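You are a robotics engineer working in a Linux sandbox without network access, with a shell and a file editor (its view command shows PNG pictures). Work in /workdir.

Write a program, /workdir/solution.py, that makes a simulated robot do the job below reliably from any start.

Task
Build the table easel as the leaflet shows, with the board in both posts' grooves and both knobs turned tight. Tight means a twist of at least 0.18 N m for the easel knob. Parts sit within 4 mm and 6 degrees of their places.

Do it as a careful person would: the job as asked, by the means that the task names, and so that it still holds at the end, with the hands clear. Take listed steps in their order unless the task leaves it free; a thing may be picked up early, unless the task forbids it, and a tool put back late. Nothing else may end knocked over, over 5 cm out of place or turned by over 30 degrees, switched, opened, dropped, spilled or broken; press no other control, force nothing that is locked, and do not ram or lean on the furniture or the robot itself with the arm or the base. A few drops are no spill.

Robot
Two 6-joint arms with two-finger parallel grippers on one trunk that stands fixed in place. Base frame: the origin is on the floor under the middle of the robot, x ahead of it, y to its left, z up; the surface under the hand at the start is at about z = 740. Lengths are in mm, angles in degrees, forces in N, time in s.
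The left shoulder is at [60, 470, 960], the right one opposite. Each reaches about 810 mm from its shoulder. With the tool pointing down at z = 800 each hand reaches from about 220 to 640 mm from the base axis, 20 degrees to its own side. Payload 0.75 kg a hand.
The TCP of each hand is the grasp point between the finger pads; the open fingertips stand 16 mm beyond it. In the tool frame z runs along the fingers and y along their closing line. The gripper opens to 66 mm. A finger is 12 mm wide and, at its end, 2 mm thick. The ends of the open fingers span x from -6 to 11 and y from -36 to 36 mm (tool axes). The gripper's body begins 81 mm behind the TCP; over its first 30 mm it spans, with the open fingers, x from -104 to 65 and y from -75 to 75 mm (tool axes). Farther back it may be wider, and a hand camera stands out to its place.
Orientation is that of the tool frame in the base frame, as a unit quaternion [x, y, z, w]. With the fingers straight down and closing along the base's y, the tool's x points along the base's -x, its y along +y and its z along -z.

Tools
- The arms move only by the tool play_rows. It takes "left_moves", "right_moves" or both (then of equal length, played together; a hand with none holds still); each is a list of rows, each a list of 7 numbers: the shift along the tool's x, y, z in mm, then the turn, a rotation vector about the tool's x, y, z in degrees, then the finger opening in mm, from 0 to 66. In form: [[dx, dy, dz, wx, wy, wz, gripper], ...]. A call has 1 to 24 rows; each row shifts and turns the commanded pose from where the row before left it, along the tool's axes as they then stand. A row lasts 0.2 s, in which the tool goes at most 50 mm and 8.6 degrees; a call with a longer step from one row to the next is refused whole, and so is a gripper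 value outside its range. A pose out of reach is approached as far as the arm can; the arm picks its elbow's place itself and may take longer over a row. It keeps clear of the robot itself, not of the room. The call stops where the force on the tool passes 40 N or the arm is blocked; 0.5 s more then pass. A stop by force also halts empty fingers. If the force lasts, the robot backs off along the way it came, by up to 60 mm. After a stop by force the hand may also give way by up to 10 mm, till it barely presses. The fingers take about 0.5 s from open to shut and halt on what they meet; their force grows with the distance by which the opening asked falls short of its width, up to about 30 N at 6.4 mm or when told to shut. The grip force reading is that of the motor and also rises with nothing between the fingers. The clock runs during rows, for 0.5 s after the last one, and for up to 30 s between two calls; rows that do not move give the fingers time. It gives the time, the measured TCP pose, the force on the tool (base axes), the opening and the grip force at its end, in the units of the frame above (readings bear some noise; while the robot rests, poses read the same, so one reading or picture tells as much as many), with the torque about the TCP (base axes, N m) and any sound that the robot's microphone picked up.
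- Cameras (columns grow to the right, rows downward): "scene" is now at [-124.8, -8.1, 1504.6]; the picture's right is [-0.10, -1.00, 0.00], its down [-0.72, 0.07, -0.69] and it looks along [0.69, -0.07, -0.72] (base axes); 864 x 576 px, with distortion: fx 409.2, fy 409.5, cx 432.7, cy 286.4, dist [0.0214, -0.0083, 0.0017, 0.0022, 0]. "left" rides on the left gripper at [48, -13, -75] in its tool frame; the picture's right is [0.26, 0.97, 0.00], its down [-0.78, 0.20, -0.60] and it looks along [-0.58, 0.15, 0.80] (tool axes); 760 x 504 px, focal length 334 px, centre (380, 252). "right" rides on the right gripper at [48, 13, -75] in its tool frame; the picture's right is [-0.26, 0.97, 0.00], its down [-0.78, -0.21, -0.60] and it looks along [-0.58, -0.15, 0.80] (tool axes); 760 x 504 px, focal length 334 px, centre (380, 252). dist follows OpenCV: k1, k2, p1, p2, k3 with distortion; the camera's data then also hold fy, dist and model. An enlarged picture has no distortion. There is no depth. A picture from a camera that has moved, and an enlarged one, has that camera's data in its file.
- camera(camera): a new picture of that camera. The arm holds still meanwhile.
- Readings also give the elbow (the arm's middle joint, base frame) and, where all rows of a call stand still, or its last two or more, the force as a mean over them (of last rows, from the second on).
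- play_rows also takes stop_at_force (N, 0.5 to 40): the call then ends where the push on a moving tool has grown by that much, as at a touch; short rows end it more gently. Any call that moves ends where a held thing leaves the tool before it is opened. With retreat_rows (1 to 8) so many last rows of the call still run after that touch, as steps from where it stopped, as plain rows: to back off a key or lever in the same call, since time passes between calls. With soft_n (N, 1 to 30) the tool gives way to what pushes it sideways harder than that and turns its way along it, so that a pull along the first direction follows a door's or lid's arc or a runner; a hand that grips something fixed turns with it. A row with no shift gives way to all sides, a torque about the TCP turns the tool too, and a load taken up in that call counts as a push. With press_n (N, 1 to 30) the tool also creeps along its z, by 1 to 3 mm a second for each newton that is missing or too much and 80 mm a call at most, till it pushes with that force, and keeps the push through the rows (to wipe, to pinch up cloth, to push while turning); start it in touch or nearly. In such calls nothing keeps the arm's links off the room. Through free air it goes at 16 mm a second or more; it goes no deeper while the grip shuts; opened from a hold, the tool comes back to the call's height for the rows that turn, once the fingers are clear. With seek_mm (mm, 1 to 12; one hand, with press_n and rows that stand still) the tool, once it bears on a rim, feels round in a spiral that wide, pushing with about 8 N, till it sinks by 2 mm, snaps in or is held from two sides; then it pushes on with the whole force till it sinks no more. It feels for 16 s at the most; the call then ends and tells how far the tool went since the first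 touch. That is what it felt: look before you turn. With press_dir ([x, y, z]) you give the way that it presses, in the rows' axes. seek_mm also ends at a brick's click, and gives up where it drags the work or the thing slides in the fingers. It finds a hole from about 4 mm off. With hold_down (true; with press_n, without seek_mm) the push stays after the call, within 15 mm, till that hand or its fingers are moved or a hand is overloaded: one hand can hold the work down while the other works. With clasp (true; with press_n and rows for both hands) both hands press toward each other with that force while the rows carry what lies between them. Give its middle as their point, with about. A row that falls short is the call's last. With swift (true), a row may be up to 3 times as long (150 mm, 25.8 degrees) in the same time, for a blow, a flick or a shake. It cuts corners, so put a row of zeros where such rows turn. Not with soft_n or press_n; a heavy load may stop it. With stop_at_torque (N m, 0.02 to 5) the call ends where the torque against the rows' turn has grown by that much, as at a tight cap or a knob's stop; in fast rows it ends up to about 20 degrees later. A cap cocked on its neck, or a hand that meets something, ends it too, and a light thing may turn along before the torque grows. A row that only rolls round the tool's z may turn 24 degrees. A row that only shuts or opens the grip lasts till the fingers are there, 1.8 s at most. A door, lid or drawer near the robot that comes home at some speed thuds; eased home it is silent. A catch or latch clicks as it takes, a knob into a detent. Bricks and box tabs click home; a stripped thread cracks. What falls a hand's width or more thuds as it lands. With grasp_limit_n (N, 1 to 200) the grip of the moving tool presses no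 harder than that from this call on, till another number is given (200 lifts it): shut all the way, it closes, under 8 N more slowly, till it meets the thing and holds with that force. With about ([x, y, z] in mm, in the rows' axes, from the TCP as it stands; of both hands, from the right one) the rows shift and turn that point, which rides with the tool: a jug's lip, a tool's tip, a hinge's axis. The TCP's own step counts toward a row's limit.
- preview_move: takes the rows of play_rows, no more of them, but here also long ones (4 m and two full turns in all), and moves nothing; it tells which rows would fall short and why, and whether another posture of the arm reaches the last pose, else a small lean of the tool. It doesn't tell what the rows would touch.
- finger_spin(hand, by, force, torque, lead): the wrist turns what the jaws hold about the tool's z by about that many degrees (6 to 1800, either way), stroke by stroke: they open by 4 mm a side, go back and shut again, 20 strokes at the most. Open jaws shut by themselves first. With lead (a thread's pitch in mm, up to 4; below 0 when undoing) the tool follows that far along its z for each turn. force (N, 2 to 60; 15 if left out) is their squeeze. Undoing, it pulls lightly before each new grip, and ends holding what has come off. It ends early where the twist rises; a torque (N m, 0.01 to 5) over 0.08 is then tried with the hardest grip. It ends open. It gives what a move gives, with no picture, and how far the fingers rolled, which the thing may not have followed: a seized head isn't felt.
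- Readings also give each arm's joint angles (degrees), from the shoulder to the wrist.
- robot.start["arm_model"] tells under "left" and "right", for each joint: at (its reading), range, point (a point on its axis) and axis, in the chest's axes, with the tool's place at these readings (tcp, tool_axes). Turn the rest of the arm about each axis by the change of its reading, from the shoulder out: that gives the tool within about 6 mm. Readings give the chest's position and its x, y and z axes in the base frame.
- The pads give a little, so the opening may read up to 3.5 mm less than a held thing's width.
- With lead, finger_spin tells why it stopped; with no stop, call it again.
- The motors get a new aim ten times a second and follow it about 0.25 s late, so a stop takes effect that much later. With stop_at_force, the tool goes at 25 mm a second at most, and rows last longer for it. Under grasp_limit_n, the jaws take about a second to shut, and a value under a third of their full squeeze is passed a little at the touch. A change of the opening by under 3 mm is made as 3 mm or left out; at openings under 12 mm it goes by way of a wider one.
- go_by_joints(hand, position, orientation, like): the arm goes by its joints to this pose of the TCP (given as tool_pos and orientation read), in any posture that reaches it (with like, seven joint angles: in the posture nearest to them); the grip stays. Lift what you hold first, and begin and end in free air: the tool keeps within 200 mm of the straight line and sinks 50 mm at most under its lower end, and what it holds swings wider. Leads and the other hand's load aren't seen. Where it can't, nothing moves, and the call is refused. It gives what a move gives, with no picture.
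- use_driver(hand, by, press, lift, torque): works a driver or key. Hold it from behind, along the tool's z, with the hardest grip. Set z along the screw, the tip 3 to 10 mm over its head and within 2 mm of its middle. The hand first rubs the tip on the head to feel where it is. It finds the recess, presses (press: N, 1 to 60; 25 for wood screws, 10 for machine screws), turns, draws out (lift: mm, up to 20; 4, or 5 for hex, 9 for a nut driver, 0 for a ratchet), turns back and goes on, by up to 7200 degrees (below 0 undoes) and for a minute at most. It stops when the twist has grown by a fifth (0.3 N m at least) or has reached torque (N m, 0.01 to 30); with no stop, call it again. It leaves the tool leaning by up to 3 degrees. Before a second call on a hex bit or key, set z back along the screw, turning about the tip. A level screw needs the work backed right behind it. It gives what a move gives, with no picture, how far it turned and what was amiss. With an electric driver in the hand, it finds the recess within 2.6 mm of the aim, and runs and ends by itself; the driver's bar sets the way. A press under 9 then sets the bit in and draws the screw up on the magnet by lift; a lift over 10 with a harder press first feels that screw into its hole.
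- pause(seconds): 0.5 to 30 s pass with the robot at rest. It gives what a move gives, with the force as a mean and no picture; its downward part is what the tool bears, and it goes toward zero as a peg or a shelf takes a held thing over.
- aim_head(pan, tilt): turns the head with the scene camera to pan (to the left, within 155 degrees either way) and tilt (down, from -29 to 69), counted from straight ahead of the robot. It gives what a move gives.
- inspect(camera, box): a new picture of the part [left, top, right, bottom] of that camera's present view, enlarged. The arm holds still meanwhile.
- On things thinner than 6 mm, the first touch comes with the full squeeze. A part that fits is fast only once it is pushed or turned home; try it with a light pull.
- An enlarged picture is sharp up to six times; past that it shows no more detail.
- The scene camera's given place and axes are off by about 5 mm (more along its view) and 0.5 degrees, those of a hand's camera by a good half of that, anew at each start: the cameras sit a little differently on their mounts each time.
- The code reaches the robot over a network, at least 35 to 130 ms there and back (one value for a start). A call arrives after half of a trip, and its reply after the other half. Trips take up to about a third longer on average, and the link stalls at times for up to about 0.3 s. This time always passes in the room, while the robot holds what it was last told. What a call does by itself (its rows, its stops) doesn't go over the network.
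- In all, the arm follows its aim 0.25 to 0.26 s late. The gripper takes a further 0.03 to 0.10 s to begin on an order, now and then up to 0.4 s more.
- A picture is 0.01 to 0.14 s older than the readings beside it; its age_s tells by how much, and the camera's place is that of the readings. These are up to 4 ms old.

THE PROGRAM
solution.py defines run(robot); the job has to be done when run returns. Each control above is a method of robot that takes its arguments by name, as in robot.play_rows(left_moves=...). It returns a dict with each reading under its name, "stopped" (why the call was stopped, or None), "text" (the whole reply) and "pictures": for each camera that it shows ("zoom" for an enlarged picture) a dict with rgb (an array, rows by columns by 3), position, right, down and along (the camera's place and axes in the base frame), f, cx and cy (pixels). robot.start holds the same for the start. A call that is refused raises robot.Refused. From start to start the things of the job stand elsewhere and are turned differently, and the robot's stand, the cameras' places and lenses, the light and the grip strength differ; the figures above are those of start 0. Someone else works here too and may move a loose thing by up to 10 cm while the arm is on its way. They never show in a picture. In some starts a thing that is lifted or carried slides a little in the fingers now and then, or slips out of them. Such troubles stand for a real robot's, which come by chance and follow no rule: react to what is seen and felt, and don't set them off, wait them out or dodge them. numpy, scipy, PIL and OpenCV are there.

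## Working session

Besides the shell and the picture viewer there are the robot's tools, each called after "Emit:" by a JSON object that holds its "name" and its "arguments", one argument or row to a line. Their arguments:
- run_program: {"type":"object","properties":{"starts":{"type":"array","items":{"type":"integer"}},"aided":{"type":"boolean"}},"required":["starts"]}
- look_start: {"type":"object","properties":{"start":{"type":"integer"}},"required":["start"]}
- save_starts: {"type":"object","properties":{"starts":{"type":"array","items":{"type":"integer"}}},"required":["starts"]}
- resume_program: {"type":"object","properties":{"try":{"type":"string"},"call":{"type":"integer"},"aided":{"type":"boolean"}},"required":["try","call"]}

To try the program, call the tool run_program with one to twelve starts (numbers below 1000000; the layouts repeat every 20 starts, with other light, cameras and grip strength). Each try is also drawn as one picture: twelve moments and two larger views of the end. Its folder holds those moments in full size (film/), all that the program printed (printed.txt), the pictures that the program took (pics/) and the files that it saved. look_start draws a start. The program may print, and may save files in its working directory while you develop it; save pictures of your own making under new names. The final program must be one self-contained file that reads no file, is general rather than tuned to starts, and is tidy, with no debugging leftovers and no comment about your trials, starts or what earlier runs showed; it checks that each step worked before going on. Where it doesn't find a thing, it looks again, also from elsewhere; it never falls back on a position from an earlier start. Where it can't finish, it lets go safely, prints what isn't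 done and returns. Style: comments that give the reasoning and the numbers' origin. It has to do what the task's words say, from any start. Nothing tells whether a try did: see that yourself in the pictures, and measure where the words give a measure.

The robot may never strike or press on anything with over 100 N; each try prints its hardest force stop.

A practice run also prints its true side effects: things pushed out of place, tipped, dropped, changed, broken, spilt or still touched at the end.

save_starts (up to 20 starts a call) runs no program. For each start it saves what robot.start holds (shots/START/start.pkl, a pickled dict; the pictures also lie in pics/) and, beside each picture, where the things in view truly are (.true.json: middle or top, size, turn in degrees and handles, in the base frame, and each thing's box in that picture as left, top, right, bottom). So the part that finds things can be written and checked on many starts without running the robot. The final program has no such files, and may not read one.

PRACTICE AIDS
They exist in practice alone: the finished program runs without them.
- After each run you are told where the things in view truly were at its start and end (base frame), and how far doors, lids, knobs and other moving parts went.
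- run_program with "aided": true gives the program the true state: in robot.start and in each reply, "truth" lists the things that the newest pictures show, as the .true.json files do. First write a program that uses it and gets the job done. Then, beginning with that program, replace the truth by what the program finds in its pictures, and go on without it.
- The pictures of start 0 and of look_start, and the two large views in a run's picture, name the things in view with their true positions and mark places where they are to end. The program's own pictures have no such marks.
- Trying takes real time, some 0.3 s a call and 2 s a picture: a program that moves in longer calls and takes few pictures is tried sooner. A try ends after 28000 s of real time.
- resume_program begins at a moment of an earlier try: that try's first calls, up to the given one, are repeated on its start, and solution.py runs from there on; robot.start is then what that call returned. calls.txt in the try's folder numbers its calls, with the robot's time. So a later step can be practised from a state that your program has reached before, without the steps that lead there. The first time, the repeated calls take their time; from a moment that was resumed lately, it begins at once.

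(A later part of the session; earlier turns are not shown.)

```bash
cd /workdir; cat src/30_vision.py
```

```text
# ---------------------------------------------------------------------------
# Vision: the shapes' edges are fitted to the edges in one or more pictures.
# ---------------------------------------------------------------------------

def likeness(colour, rgb):
    """How much pixels look like a material, 0 to 1. Ratios of the channels are used, since they
    outlast shade and exposure; the bounds lie midway between the kit's colours."""
    log = np.log(rgb + 8.0)
    r, b, level = log[..., 0] - log[..., 1], log[..., 2] - log[..., 1], rgb.max(-1)
    if colour == "wood":
        return ramp(r - b, 0.16, 0.3) * ramp(r, 0.0, 0.07) * ramp(r, 0.6, 0.45) * ramp(b, -0.95, -0.75) * ramp(b, -0.05, -0.12)
    if colour == "blue":
        return ramp(b, 0.22, 0.36) * ramp(r, 0.15, 0.05) * ramp(b + r, -0.02, 0.08)
    if colour == "green":
        return ramp(r, -0.1, -0.2) * ramp(b, -0.03, -0.12)
    if colour == "yellow":
        return ramp(b, -0.6, -0.8) * ramp(r, 0.7, 0.5) * ramp(r + 0.42 * b, 0.0, -0.1)
    if colour == "red":
        return ramp(r, 0.25, 0.4) * ramp(r + 1.2 * b, 0.05, 0.2)
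    if colour == "white":
        return ramp(np.abs(r - b), 0.2, 0.1) * ramp(np.abs(r + b), 0.3, 0.2) * ramp(level, 50, 75)
    if colour == "tray":
        return ramp(b - r, 0.08, 0.15) * ramp(b, 0.36, 0.25) * ramp(b, -0.06, 0.0) * ramp(level, 45, 70)
    if colour == "black":
        return ramp(level, 85, 60) * ramp(np.abs(r - b), 0.45, 0.3) * ramp(np.abs(r + b), 0.45, 0.3)
    return np.ones(r.shape)


def white_balance(rgb):
    """Gains that make the commonest pale colour, which is the table's, grey."""
    pixels = np.asarray(rgb, float)[::3, ::3].reshape(-1, 3)
    log = np.log(pixels[(pixels.max(1) > 90) & (pixels.max(1) < 245)] + 1)
    tints, tint = log - log.mean(1, keepdims=True), np.zeros(3)
    for width in (0.15, 0.1, 0.06, 0.04, 0.04, 0.04):
        near = np.exp(-0.5 * ((tints - tint) ** 2).sum(1) / width ** 2)
        tint = near @ tints / (near.sum() + 1e-9)
    return np.exp(-tint)


class View:
    """A picture, and the body that carries the camera at `offset`."""

    def __init__(self, picture, carrier, offset=np.eye(4), balance=(1, 1, 1)):
        self.carrier, self.offset = carrier, offset
        self.rgb = cv2.GaussianBlur(np.asarray(picture["rgb"], np.float32), (0, 0), 0.7) * np.float32(balance)
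        self.size = np.array(self.rgb.shape[1::-1])
        self.focal = np.array([picture["f"], picture.get("fy", picture["f"])], float)
        self.centre = np.array([picture["cx"], picture["cy"]], float) - 0.5    # pixels count from their corners
        self.dist = np.r_[np.ravel(picture.get("dist", [])), np.zeros(5)][:5]

    @property
    def pose(self):
        return self.carrier.pose @ self.offset

    def project(self, points):
        """Pixels and depths of points in the room."""
        q = apply(inverse(self.pose), points)
        depth = q[..., 2]
        x, y = (np.clip(q[..., k] / np.maximum(depth, 1.0), -1.8, 1.8) for k in (0, 1))
        k1, k2, p1, p2, k3 = self.dist
        rr = x * x + y * y
        radial = 1 + rr * (k1 + rr * (k2 + rr * k3))
        bent = np.stack([x * radial + 2 * p1 * x * y + p2 * (rr + 2 * x * x),
                         y * radial + p1 * (rr + 2 * y * y) + 2 * p2 * x * y], -1)
        return bent * self.focal + self.centre, depth

    def shows(self, points, margin=3):
        pixels, depth = self.project(points)
        return (depth > 15) & np.all((pixels > margin) & (pixels < self.size - 1 - margin), -1)

    def may_show(self, body):
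        pixels, depth = self.project(apply(body.pose, body.shape.middle))
        reach = 1.5 * self.focal[0] * (body.shape.radius + 15) / max(depth, 1)
        return depth > -body.shape.radius and (depth < body.shape.radius or np.all((pixels > -reach) & (pixels < self.size + reach)))

    def on_plane(self, pixels, height):
        """Where the rays through these pixels meet a level plane."""
        flat = cv2.undistortPoints(((np.reshape(pixels, (-1, 1, 2)) - self.centre) / self.focal), np.eye(3), self.dist)
        rays = np.c_[flat[:, 0], np.ones(len(flat))] @ self.pose[:3, :3].T
        eye = self.pose[:3, 3]
        return eye + rays * ((height - eye[2]) / np.minimum(rays[:, 2], -1e-3))[:, None]

    def sample(self, pixels):
        flat = np.asarray(pixels, np.float32).reshape(len(pixels), -1, 2)
        return cv2.remap(self.rgb, flat, None, cv2.INTER_LINEAR, borderMode=cv2.BORDER_REPLICATE).reshape(*pixels.shape[:-1], 3)


def stated_pose(picture):
    axes = np.array([picture["right"], picture["down"], picture["along"]], float).T
    return pose(Rotation.from_matrix(axes).as_matrix(), picture["position"])


def hidden(points, eye, screens):
    """Which points of the room are covered by one of a list of (shape, pose)."""
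    covered = np.zeros(len(points), bool)
    rays = unit(points - eye)
    for shape, where in screens:
        back = inverse(where)
        local_eye, local_points, local_rays = apply(back, eye), apply(back, points), rays @ back[:3, :3].T
        for solid in shape.solids:
            to_middle = solid.middle - local_eye
            near = ~covered & (to_middle @ to_middle - (local_rays @ to_middle) ** 2 < solid.radius ** 2)
            if near.any() and solid.distance(local_eye) > 0:
                covered[near] = solid.hides(local_points[near], local_eye)
    return covered


class Trace:
    """The edges of one body that one view should show, and the edges found near them."""
    KEPT = 4      # rival edges kept for each point

    def __init__(self, view, body, others):
        self.view, self.body = view, body
        s, where = body.shape, body.pose
        eye = view.pose[:3, 3]
        sight = unit(apply(inverse(where), eye) - s.points)
        facing1, facing2 = (sight * s.normal1).sum(1), (sight * s.normal2).sum(1)
        contour = (facing1 > 0) != (facing2 > 0)
        crease = (facing1 > 0.15) & (facing2 > 0.15) & s.sharp
        # A face seen almost edge-on merges with the contour beside it, so it gives no crease.
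        use = np.flatnonzero((contour | crease) & (np.abs((sight * s.tangents).sum(1)) < 0.95))
        across = unit(np.cross(sight[use], s.tangents[use]))
        across *= np.where((across * (s.normal1 + s.normal2)[use]).sum(1) < 0, -1, 1)[:, None]
        # Of a chamfer's two edges the contour is the outer one; a crease is taken midway between them.
        first = ((s.inward1 - s.inward2)[use] * across).sum(1) > 0
        share = np.where(contour[use], first, 0.5)[:, None]
        points = s.points[use] + s.chamfers[use, None] * (share * s.inward1[use] + (1 - share) * s.inward2[use])
        # Close to the lens, a fraction of a mm in the pose moves an edge across many pixels.
        seen = view.shows(apply(where, points), 5) & (np.linalg.norm(apply(where, points) - eye, axis=1) > 35)
        seen[seen] = ~hidden(apply(where, (s.points[use] + 0.3 * across)[seen]), eye, placed(others))
        use, self.points, across = use[seen], points[seen], across[seen]
        self.contour, self.rim, self.colours = contour[use], s.rims[use], s.colours[use]
        self.pixels, depth = view.project(apply(where, self.points))
        self.scale = view.focal[0] / depth
        along = view.project(apply(where, self.points + 0.5 * s.tangents[use]))[0] - self.pixels
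        outward = view.project(apply(where, self.points + 0.5 * across))[0] - self.pixels
        self.along = unit(along)
        self.normal = self.along[:, ::-1] * (1, -1)
        self.normal *= np.where((self.normal * outward).sum(1) < 0, -1, 1)[:, None]
        self.lengths = s.lengths[use] * np.minimum(1, 2 * np.linalg.norm(along, axis=1) / self.scale)

    def __len__(self):
        return len(self.points)

    def search(self, reach):
        """Keeps the strongest edges within `reach` pixels; those with the body's colour on the inside count most."""
        steps = np.arange(-int(reach) - 4, int(reach) + 5)
        line = self.pixels[:, None] + self.normal[:, None] * steps[:, None]
        strip = sum(self.view.sample(line + self.along[:, None] * k) for k in (-2, 0, 2)) / 3
        slope = np.linalg.norm(strip[:, 2:] - strip[:, :-2], axis=-1)
        inner, outer = strip[:, 1:-7], strip[:, 7:-1]
        inside, outside = np.zeros(inner.shape[:2]), np.zeros(inner.shape[:2])
        for colour in set(self.colours):
            rows = self.colours == colour
            inside[rows], outside[rows] = likeness(colour, inner[rows]), likeness(colour, outer[rows])
        before, here, after = slope[:, 2:-4], slope[:, 3:-3], slope[:, 4:-2]
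        contrast = np.linalg.norm(outer - inner, axis=-1) / (np.linalg.norm(outer + inner, axis=-1) / 2 + 40)
        own_beyond = (self.rim | ~self.contour)[:, None]
        strength = inside * np.where(own_beyond, 0.7 * outside, 1 - 0.55 * outside)
        if self.body.shape.colour != "black":
            strength *= 1 - 0.6 * likeness("black", outer) * ~own_beyond    # may be a finger's edge instead
            strength = np.maximum(strength, 0.16)       # glare and deep shade take the colour away
        strength *= ramp(contrast, 0.035, 0.2)
        strength *= (here >= before) & (here > after) & (here > 2.5) * (here > 0.15 * np.linalg.norm(outer - inner, axis=-1))
        best = np.argsort(-strength, axis=1)[:, :self.KEPT]
        fine = np.clip((before - after) / (2 * np.minimum(before - 2 * here + after, -1e-3)), -0.5, 0.5)
        self.offsets = np.take_along_axis(steps[4:-4] + fine, best, 1)
        self.strengths = np.take_along_axis(strength, best, 1)

    def misses(self):
        """Pixels from each predicted edge to its rivals, at the bodies' present poses."""
        now = self.view.project(apply(self.body.pose, self.points))[0]
        return self.offsets - ((now - self.pixels) * self.normal).sum(1)[:, None]

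    def hits(self):
        return ((np.abs(self.misses()) < 2.2 * self.noise()[:, None]) & (self.strengths > 0.1)).any(1)

    def jacobian(self, free):
        """Pixels that each edge point moves outward for each mm or degree that a free body moves."""
        points = apply(self.body.pose, self.points)
        camera = self.view.pose
        q = apply(inverse(camera), points)
        pull = np.c_[self.normal, -(self.normal * q[:, :2]).sum(1) / q[:, 2]] * (self.view.focal[0] / q[:, 2:])
        pull = pull @ camera[:3, :3].T
        result = np.zeros((len(points), len(free), 6))
        for k, body in enumerate(free):
            sign = (body in self.body.lineage()) - (body in self.view.carrier.lineage())
            if sign:
                axes = body.parent.pose[:3, :3] if body.parent else np.eye(3)
                lever = points - apply(body.pose, body.pivot)
                result[:, k] = sign * np.c_[pull @ axes, np.radians(np.cross(lever, pull) @ axes)]
        return result.reshape(len(points), -1)

    def noise(self):
        """Pixels by which a true edge may miss: 0.5 px of the picture and 0.2 mm of the shape."""
        return np.hypot(0.5, 0.2 * self.scale)


class Fit:
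    """Moves the free bodies, within their doubt, till the subjects' edges lie on those in the views.

    Each edge point is drawn to all its rivals by their strength and nearness; the nearness that
    counts shrinks from the whole doubt to the picture's noise, so wrong edges drop out."""
    CORRELATED = 10.0     # mm of an edge whose errors go together and count as one measurement

    def __init__(self, views, subjects, free, others=()):
        self.free, self.starts = free, [body.local for body in free]
        others = list(dict.fromkeys([*subjects, *others]))
        self.prior = self.covariance = block_diag(*[body.doubt for body in free])
        pairs = [(v, b) for v in views for b in subjects if v.may_show(b)]
        spread, last = 1.0, False
        while not last:
            self.traces = [t for t in (Trace(v, b, others) for v, b in pairs) if len(t) > 3]
            jacobians = [t.jacobian(free) for t in self.traces]
            loose = [spread * np.sqrt((j @ self.prior * j).sum(1)) for j in jacobians]
            widths = [np.hypot(each, 1.3 * t.noise()) for t, each in zip(self.traces, loose)]
            for t, width in zip(self.traces, widths):
                t.search(np.clip(2.5 * width.max(), 4, 90))
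            for shrink in (1, 0.8, 0.65, 0.5):
                self.step(jacobians, [width * shrink for width in widths])
            last = all(np.median(each / t.noise()) < 1.2 for t, each in zip(self.traces, loose))
            spread *= 0.55

    def step(self, jacobians, widths):
        normal = np.linalg.inv(self.prior)
        pull = -normal @ np.concatenate([self.moved(body) for body in self.free])
        for t, jacobian, width in zip(self.traces, jacobians, widths):
            width = np.maximum(width, 1.3 * t.noise())
            misses = t.misses()
            belief = t.strengths * np.exp(-0.5 * (misses / width[:, None]) ** 2)
            total = belief.sum(1)
            weight = total / (total + 0.15) * t.lengths / self.CORRELATED / np.maximum(t.noise(), 0.4 * width) ** 2
            normal += jacobian.T @ (jacobian * weight[:, None])
            pull += jacobian.T @ (weight * (belief * misses).sum(1) / (total + 1e-9))
        self.covariance = np.linalg.inv(normal)
        for body, step in zip(self.free, (self.covariance @ pull).reshape(-1, 6)):
            body.local = twist(step, apply(body.local, body.pivot)) @ body.local
            body.confine()

    def moved(self, body):
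        return difference(body.local, self.starts[self.free.index(body)], body.pivot)

    def undo(self):
        for body, start in zip(self.free, self.starts):
            body.local = start

    def lengths(self, bodies, views=None):
        """Millimetres of the bodies' edges that the pictures bear out, and that they should."""
        traces = [t for t in self.traces if t.body in bodies and t.view in (views or [t.view])]
        return sum(t.lengths[t.hits()].sum() for t in traces), sum(t.lengths.sum() for t in traces)

    def support(self, bodies, views=None):
        """The share that is borne out. Less than 60 mm of edge say little, and count as borne out."""
        found, expected = self.lengths(bodies, views)
        return 1 - (expected - found) / max(expected, 60)

    def score(self, *bodies):
        """Edges found less edges missed, to choose between poses."""
        found, expected = self.lengths(bodies)
        return found - 1.5 * (expected - found)

    def firmness(self, body):
        """The share of the body's edges that is borne out, in the direction where it is least: a post that
        has slid along itself still fits with its long edges, but not with its ends. A few mm of edge say little,
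        and so does a missing crease, which shows only where the light falls differently on its two faces."""
        found, expected = 5 * np.eye(3), 5 * np.eye(3)
        for t in (t for t in self.traces if t.body is body):
            across = t.normal @ t.view.pose[:3, :2].T
            expected += across.T @ (across * (t.lengths * np.maximum(t.contour, 0.3 + 0.7 * t.hits()))[:, None])
            found += across.T @ (across * (t.lengths * t.hits())[:, None])
        return np.linalg.eigvals(np.linalg.solve(expected, found)).real.min()

    def doubt(self, body):
        """The covariance that is left in a free body's pose."""
        k = 6 * self.free.index(body)
        return self.covariance[k:k + 6, k:k + 6]


def silhouette(shape, where, eye, height):
    """A shape's convex outline as seen from `eye`, cast on a level plane."""
    rays = apply(where, shape.bulk) - eye
    cast = eye[:2] + rays[:, :2] * ((height - eye[2]) / rays[:, 2:])
    return cv2.convexHull(cast.astype(np.float32))[:, 0]


def sightings(view, shape, rest, floor, period, area, known=()):
    """Places (score, x, y, turn) where a shape, resting in the pose `rest`, fills a patch of its colour.

    The picture is laid flat at the height of the shape's middle, 2 mm to a cell, and the silhouette is
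    slid over each patch in all turns. Its inside should be of that colour and a band round it not."""
    cell = 2.0
    corners = apply(rest, shape.corners)
    height = floor + corners[:, 2].max() / 2
    low = np.array(area[0], float)
    xs, ys = np.meshgrid(*[np.arange(a, b, cell) for a, b in zip(*area)])
    grid = np.stack([xs, ys, np.full_like(xs, height)], -1)
    mask = np.float32(likeness(shape.colour, view.sample(view.project(grid)[0])) * view.shows(grid, 1))
    eye = view.pose[:3, 3]
    for body in known:
        if body.shape.colour == shape.colour:
            cv2.fillConvexPoly(mask, np.int32((silhouette(body.shape, body.pose, eye, height) - low) / cell + 0.5), 0.0)
    reach = int(shape.radius * 1.3 / cell) + 8
    count, _, boxes, _ = cv2.connectedComponentsWithStats(np.uint8(mask > 0.6))
    padded = np.pad(mask, reach)
    found = []
    for left, top, width, depth, size in boxes[1:count]:
        middle = low + cell * np.array([left + width / 2, top + depth / 2])
        patch = padded[top:top + depth + 2 * reach, left:left + width + 2 * reach]
        for angle in np.arange(0, period, min(period, max(4, 400 / shape.radius))):
            outline = silhouette(shape, shift(*middle, floor) @ turn(Z, angle) @ rest, eye, height) - middle
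            inside = cv2.fillConvexPoly(np.zeros((2 * reach + 1,) * 2, np.float32), np.int32(outline / cell + reach + 0.5), 1.0)
            if size < 0.3 * inside.sum():
                break
            band = cv2.dilate(inside, np.ones((9, 9))) - inside
            scores = cv2.matchTemplate(patch, inside / inside.sum() - 0.7 * band / band.sum(), cv2.TM_CCORR)
            _, score, _, (column, row) = cv2.minMaxLoc(scores)
            found.append((score, *(low + cell * np.array([left + column, top + row])), angle))
    best = []
    for sighting in sorted(found, reverse=True):
        if sighting[0] > 0.4 and all(np.hypot(*np.subtract(sighting, other)[1:3]) > 20 for other in best):
            best.append(sighting)
    return best
```

```bash
cd /workdir; cat src/60_eyes.py
```

```text
# ---------------------------------------------------------------------------
# What is known of the room, and how it is found and kept up to date.
# ---------------------------------------------------------------------------

KIT = dict(tray=2, base=1, board=1, roll=1, rail=1, post=2, fork=2, cup=2, knob=2)
WORK_AREA = ((180, -700), (720, 700))      # what the hands can reach of the table
FIRM = 0.4      # of a thing that is where it should be, about twice this share of edges is found; of others half
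SOUND = 0.66    # the same for all the things in a picture together, when the camera is where it should be


def turns(axis, count, first=np.eye(4)):
    return [turn(axis, 360 * k / count) @ first for k in range(count)]


# The ways each thing can rest, that of the kit as delivered first. Those that share a silhouette
# form a group, listed with the turn after which that silhouette repeats.
RESTS = dict(
    tray=[(180, [np.eye(4)])],
    base=[(180, turns(Z, 2))],
    board=[(180, [turn(X, -90)])],
    roll=[(180, [turn(Y, 90)])],
    rail=[(180, [np.eye(4)]), (180, [turn(X, 90)])],
    post=[(180, [r for roll in turns(Z, 4) for r in turns(Z, 2, turn(Y, -90) @ roll)]), (90, turns(Z, 4))],
    fork=[(180, turns(Z, 2, turn(X, -90))), (180, turns(Z, 2, turn(Y, 90))), (180, [np.eye(4), turn(X, 180)])],
    cup=[(1, [np.eye(4)]), (1, [turn(X, 180)]), (180, turns(Z, 2, turn(Y, 90)))],
    knob=[(1, [turn(Z, a) @ up for up in (np.eye(4), turn(X, 180)) for a in (0, 20, 40)]), (180, turns(Z, 2, turn(Y, 90)))])


def resting(shape, rotation):
    """The pose with this rotation that has the shape's middle over the origin and its lowest point on z = 0."""
    centred = rotation @ shift(*-shape.middle)
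    return shift(0, 0, -apply(centred, shape.corners)[:, 2].min()) @ centred


def middle(body):
    return apply(body.pose, body.shape.middle)


def corners(body):
    return apply(body.pose, body.shape.corners)


def covers(body, point, margin=0.0):
    """Whether a point lies over a flat, oblong body."""
    local = apply(inverse(body.pose), [*point[:2], TABLE])
    return bool(np.all(np.abs(local[:2]) < body.shape.corners[:, :2].max(0) + margin))


class Room:
    def __init__(self, robot):
        self.robot = robot
        self.arms = [Arm(robot, hand) for hand in SIDE]
        self.head = Body("head")
        self.things, self.lost, self.unseen = [], [], []
        self.near_edge = None

    @property
    def base(self):
        return next(thing for thing in self.things + self.lost if thing.name == "base")

    def all(self, kind):
        return [thing for thing in self.things if thing.name == kind]

    def holder(self, thing):
        return next((arm for arm in self.arms if arm.held is thing), None)

    def bodies(self):
        return self.things + [body for arm in self.arms for body in arm.bodies]

    # -- pictures

    def fit_camera(self, arm):
        """The hand's camera sits some mm off its stated place; the fingers in its picture tell by how much."""
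        picture = self.robot.camera(camera=arm.hand)["pictures"][arm.hand]
        arm.balance = white_balance(picture["rgb"])
        arm.camera.local = inverse(forward(arm.side, arm.q)) @ stated_pose(picture)
        arm.camera.allow(2.5, 0.3)
        Fit([View(picture, arm.camera)], arm.fingers, [arm.camera])

    def hand_view(self, arm):
        return View(self.robot.camera(camera=arm.hand)["pictures"][arm.hand], arm.camera, balance=arm.balance)

    def face_table(self):
        self.robot.aim_head(pan=0, tilt=52)         # from 750 mm above the table and 550 mm short of its middle
        picture = self.robot.camera(camera="scene")["pictures"]["scene"]
        self.whole = View(picture, self.head, stated_pose(picture))
        left, top, right, bottom = self.box(cuboid(*zip(*WORK_AREA), [TABLE]), 0)
        self.balance = white_balance(picture["rgb"][top:bottom, left:right])

    def box(self, points, margin):
        """The part of the scene camera's picture round these points, in its shape and enlarged six times at most."""
        pixels, depth = self.whole.project(points)
        size = self.whole.size
        spare = margin * self.whole.focal[0] / depth.mean()
        extent = size * np.clip(((np.ptp(pixels, axis=0) + 2 * spare) / size).max(), 1 / 6, 1)
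        corner = np.clip((pixels.min(0) + pixels.max(0) - extent) / 2, 0, size - extent)
        return [int(v) for v in (*corner, *(corner + extent))]

    def scene_view(self, points, margin=30):
        picture = self.robot.inspect(camera="scene", box=self.box(points, margin))["pictures"]["zoom"]
        return View(picture, self.head, stated_pose(picture), self.balance)

    def wide_view(self):
        return self.scene_view(cuboid(*zip(*WORK_AREA), [TABLE]), 0)

    # -- following what is known

    def fit(self, views, arms=()):
        """Fits all parts, and the hands that took pictures, to these views."""
        fingers = [finger for arm in arms for finger in arm.fingers]
        return Fit(views, self.parts() + fingers, self.parts() + [arm.tool for arm in arms], self.bodies())

    def look(self, arms, spots=(), wanted=()):
        """Takes a picture from each of these hands and an enlarged one round each group of points, and learns
        from them where things are and how the arms are off. The `wanted` things have to show where expected."""
        views = [self.hand_view(arm) for arm in arms] + [self.scene_view(points) for points in spots]
        for arm in arms:
            arm.before_look()
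        fit, still = self.fit(views, arms), [part for part in self.parts() if not self.holder(part)]
        adrift = [(arm, view) for arm, view in zip(arms, views) if fit.support(still, [view]) < SOUND]
        if adrift and (not spots or fit.support(still, views[len(arms):]) > SOUND):
            trace_fit(fit, "adrift")
            fit.undo()
            for arm, view in adrift:
                self.relocate(arm, view, still)
            fit = self.fit(views, arms)
        astray = [thing for thing in wanted if fit.firmness(thing) < FIRM]
        if astray:
            trace_fit(fit, "astray")
            carried = any(thing.seat for thing in astray) and fit.firmness(self.base) < FIRM
            fit.undo()
            for thing in dict.fromkeys([self.base] * bool(carried) + astray):
                self.refind(thing, views)
            fit = self.fit(views, arms)
        trace_fit(fit)
        missed = [f"the {thing.name}" for thing in astray if fit.firmness(thing) < FIRM]
        if missed or not wanted and fit.support(still) < SOUND - 0.1:
            fit.undo()
            raise Trouble(f"{' or '.join(missed) or 'something'} isn't where it was expected")
        for arm in arms:
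            arm.learn(fit)
        for thing in self.things:
            if fit.lengths([thing])[0] > 40:
                thing.doubt = thing.play

    def relocate(self, arm, view, things):
        """A hand's picture doesn't match the room, so the arm may be farther off than was thought.
        The fit is begun from all round its pose, and taken if the picture then matches well."""
        expected, covariance = arm.tool.local, arm.covariance
        arm.covariance = covariance + 0.3 * np.diag(arm.SPREAD ** 2)
        arm.before_look()
        results = []
        for offset in 12 * np.r_[np.zeros((1, 3)), np.eye(3), -np.eye(3)]:
            arm.tool.local = shift(*offset) @ expected
            fit = Fit([view], things, [arm.tool], self.bodies())
            results.append((fit.score(*things), fit.support(things), arm.tool.local, fit))
        score, support, best, fit = max(results, key=lambda result: result[0])
        note("   relocate", arm.hand, round(score), round(support, 2), difference(best, expected))
        if support > SOUND + 0.08 and score > 60:
            arm.tool.local, fit.starts = best, [expected]
            arm.learn(fit)
        else:
            arm.tool.local, arm.covariance = expected, covariance
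        arm.before_look()

    def refind(self, thing, views):
        """Tries poses round the expected one: a held part slides and swings between the pads, a loose one shifts
        on its floor, and one in its seat has a little play. Its own guesses are tried too, free of its bounds."""
        expected, bounds, holder = thing.local, thing.bounds, self.holder(thing)
        if holder:
            down = -holder.tool.pose[2, :3] * (1, 0, 1)
            guesses = [shift(*down * slide) @ turn(Y, swing, PINCH) @ expected
                       for slide in (-5, 0, 6, 12) for swing in (0, -7, 7, -15, 15, -25, 25)]
            spread = np.array([3, 0.5, 3, 1.5, 4, 1.5])
        else:
            centre, step = (bounds[0], 4) if thing.seat else (expected, 9)
            guesses = [expected] + [shift(x, y) @ centre for x, y in itertools.product((0, -step, step), repeat=2)]
            spread = np.array([4, 4, 2, 2, 2, 10 if thing.name == "knob" else 4])
        results = []
        for guess, limits in [(guess, bounds) for guess in guesses] + [(guess, None) for guess in thing.guesses]:
            thing.local, thing.bounds = guess, limits
            thing.confine()
            thing.doubt = np.diag(np.minimum(spread, (limits[2] - limits[1]) / 2 if limits else spread) ** 2.0)
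            fit = Fit(views, [thing], [thing], self.bodies())
            firmness = fit.firmness(thing) * (fit.lengths([thing])[0] > 20)
            results.append((firmness >= FIRM, fit.score(thing) - 15 * (limits is not bounds), thing.local, limits))
        found, _, best, limits = max(results, key=lambda result: result[:2])
        note("   refind", thing.name, found, difference(best, expected, thing.pivot), "free" * (limits is not bounds))
        thing.local, thing.bounds = (best, limits) if found else (expected, bounds)
        thing.seat = thing.seat if thing.bounds else None
        thing.loosen(1, 1)
        return found

    def stands(self, thing, views, length=0.0):
        """Whether these views show a thing just where it is thought to be, with at least so many mm of its edges."""
        fit = Fit(views, [thing], [thing], self.bodies())
        there = fit.firmness(thing) >= FIRM and fit.lengths([thing])[0] >= length
        if not there:
            fit.undo()
        return there

    def review(self):
        """With the arms out of the way: what isn't where it was thought to be is looked for anew.
        The base comes first, since the parts in it go with it."""
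        wide = self.wide_view()
        for tray in self.all("tray"):
            self.follow_tray(tray, wide)
        fit = self.fit([wide])
        trace_fit(fit)
        doubtful = [part for part in self.parts()
                    if not self.holder(part) and (part.guesses or fit.firmness(part) < 1.5 * FIRM)]
        fit.undo()      # the wide picture is too coarse to improve on the closer ones
        self.unseen = []
        for part in sorted(doubtful, key=lambda part: part.name != "base"):
            if self.base in self.lost and self.base in part.lineage():
                continue
            if not self.refind(part, [self.scene_view(corners(part))]):
                self.lose(part, wide)
            part.guesses = []
        self.complete(wide, self.scene_view)

    def lose(self, part, wide):
        """A part that has been seen in its seat may be hidden there by glare or shade.
        It is taken to have left only if one like it turns up elsewhere."""
        note("   lost", part.name, middle(part), bool(part.seat))
        if part.seat and not part.guesses:
            found = self.search(part.name, wide, self.scene_view)
            if found and np.linalg.norm(middle(found[0]) - middle(part)) > 30:
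                part.pose = found[0].pose
                part.lay()
            else:
                self.unseen.append(part)
            return
        self.things.remove(part)
        self.lost.append(part)
        part.seat = None
        if part is self.base:
            self.complete(wide, self.scene_view)

    def follow_tray(self, tray, wide):
        """A tray's pale edges are faint, so it is taken to have moved only if it fits much better elsewhere."""
        if Fit([wide], [tray], [tray], self.bodies()).support([tray]) < 0.3:
            self.things.remove(tray)
            found = self.search("tray", wide, self.scene_view)
            self.add(found[0] if found else tray)

    def missing(self):
        return [kind for kind, count in KIT.items() for _ in range(count - len(self.all(kind)))]

    def complete(self, wide, close_up):
        """Looks for all that is missing; for what was lost, first where it was last seen.
        Gives the views in which things were found."""
        for thing in self.lost[:]:
            view = close_up(corners(thing))
            if view.shows(corners(thing)).all() and self.stands(thing, [view], thing.shape.radius * 2):
                self.lost.remove(thing)
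                self.things.append(thing)
        views = []
        for kind in self.missing():
            if found := self.search(kind, wide, close_up):
                self.add(found[0])
                views.append(found[1])
        return views

    # -- finding things

    def floor(self, kind, point):
        """The height that a thing rests at there. The board's ribs are 12 mm high, the roll's cradle 2 mm."""
        if kind not in ("tray", "base"):
            if any(covers(base, point) for base in self.all("base")):
                return BASE_TOP
            if any(covers(tray, point) for tray in self.all("tray")):
                return TRAY_FLOOR + dict(board=12, roll=2).get(kind, 0)
        return TABLE

    def area(self):
        """The trays stand a little in from the table's near edge; its wooden front lies nearer than they."""
        if self.near_edge is None and len(self.all("tray")) == 2:
            self.near_edge = min(corners(tray)[:, 0].min() for tray in self.all("tray"))
        return ((self.near_edge - 12, WORK_AREA[0][1]), WORK_AREA[1]) if self.near_edge else WORK_AREA

    def parts(self):
        return [thing for thing in self.things if thing.name != "tray"]

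    def search(self, kind, wide, close_up):
        """Looks for one more thing of this kind in the view `wide`; `close_up` gives a view of some points.
        Gives the thing and its view, or None. An unusual way to rest needs better evidence."""
        shape, eye = SHAPES[kind], wide.pose[:3, 3]
        needed = 0.35 if kind == "tray" else 0.5
        for period, rotations in RESTS[kind]:
            rest = resting(shape, rotations[0])
            usual = TABLE if kind in ("tray", "base") else TRAY_FLOOR + 12 * (kind == "board")
            lift = apply(rest, shape.middle)[2]
            results = []
            for _, x, y, angle in sightings(wide, shape, rest, usual, period, self.area(), self.things)[:6]:
                ray = np.array([x, y, usual + lift]) - eye
                spot = eye + ray * (BASE_TOP + lift - eye[2]) / ray[2]
                floor = self.floor(kind, spot if self.floor(kind, spot) == BASE_TOP else (x, y))
                spot = eye + ray * (floor + lift - eye[2]) / ray[2]
                place = shift(*spot[:2], floor) @ turn(Z, angle)
                view = close_up(apply(place @ rest, shape.corners))
                tests = [self.test(kind, place @ resting(shape, rotation), view) for rotation in rotations]
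                results.append((*max(tests, key=lambda test: test[0])[1:], view))
                note("   cand", kind, np.round([_, x, y, angle], 2), np.round(results[-1][0], 2))
                if results[-1][0] > 0.7:
                    break
            support, *found = max(results, key=lambda result: result[0], default=[0])
            if support > needed:
                return found
            needed = 0.7
        return None

    def add(self, found):
        """A thing that was lost keeps its body, so that whatever is attached to it follows."""
        thing = next((thing for thing in self.lost if thing.name == found.name), found)
        if thing is not found:
            self.lost.remove(thing)
            note("   found", thing.name, middle(found), found.pose[2, :3])
        thing.pose = found.pose
        thing.lay()
        self.things.append(thing)

    def test(self, kind, where, view):
        """How well a thing fits near this pose: its score, the share of its edges that is found, and its body.
        The camera's place is least sure along its view, by a hundredth, so in a second fit the thing may go that way."""
        thing = Body(kind, SHAPES[kind], where)
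        thing.allow((6, 6, 0), (0, 0, 12 if kind == "knob" else 5), thing.shape.middle)
        Fit([view], [thing], [thing], self.bodies())
        height, sight = middle(thing)[2], middle(thing) - view.pose[:3, 3]
        thing.doubt = variances((0.7, 0.7, 0), (0, 0, 0.7)) + block_diag(np.outer(sight, sight) / 100 ** 2, np.zeros((3, 3)))
        fit = Fit([view], [thing], [thing], self.bodies())
        score, (found, expected) = fit.score(thing), fit.lengths([thing])
        thing.pose = shift(*sight * (height - middle(thing)[2]) / sight[2]) @ thing.pose
        return score, found / max(expected, thing.shape.radius * 3), thing

    def take_stock(self):
        """Finds the kit. Things of known size on a level table also show how the head's camera is off."""
        self.things, self.lost, self.near_edge = [], [], None
        wide = self.wide_view()
        views = self.complete(wide, self.scene_view)
        self.head.allow((5, 5, 7), 0.5, wide.pose[:3, 3])
        for things, free in ((self.parts(), [self.head]), (self.all("tray"), [])):
            for thing in things:
                thing.doubt = variances((8, 8, 0), (0, 0, 3))
            if things:
                fit = Fit(views, things, things + free, self.bodies())
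                trace_fit(fit)
        for thing in self.things:
            thing.doubt = thing.play
        self.near_edge = None       # to be taken anew from the trays as they are now known
```

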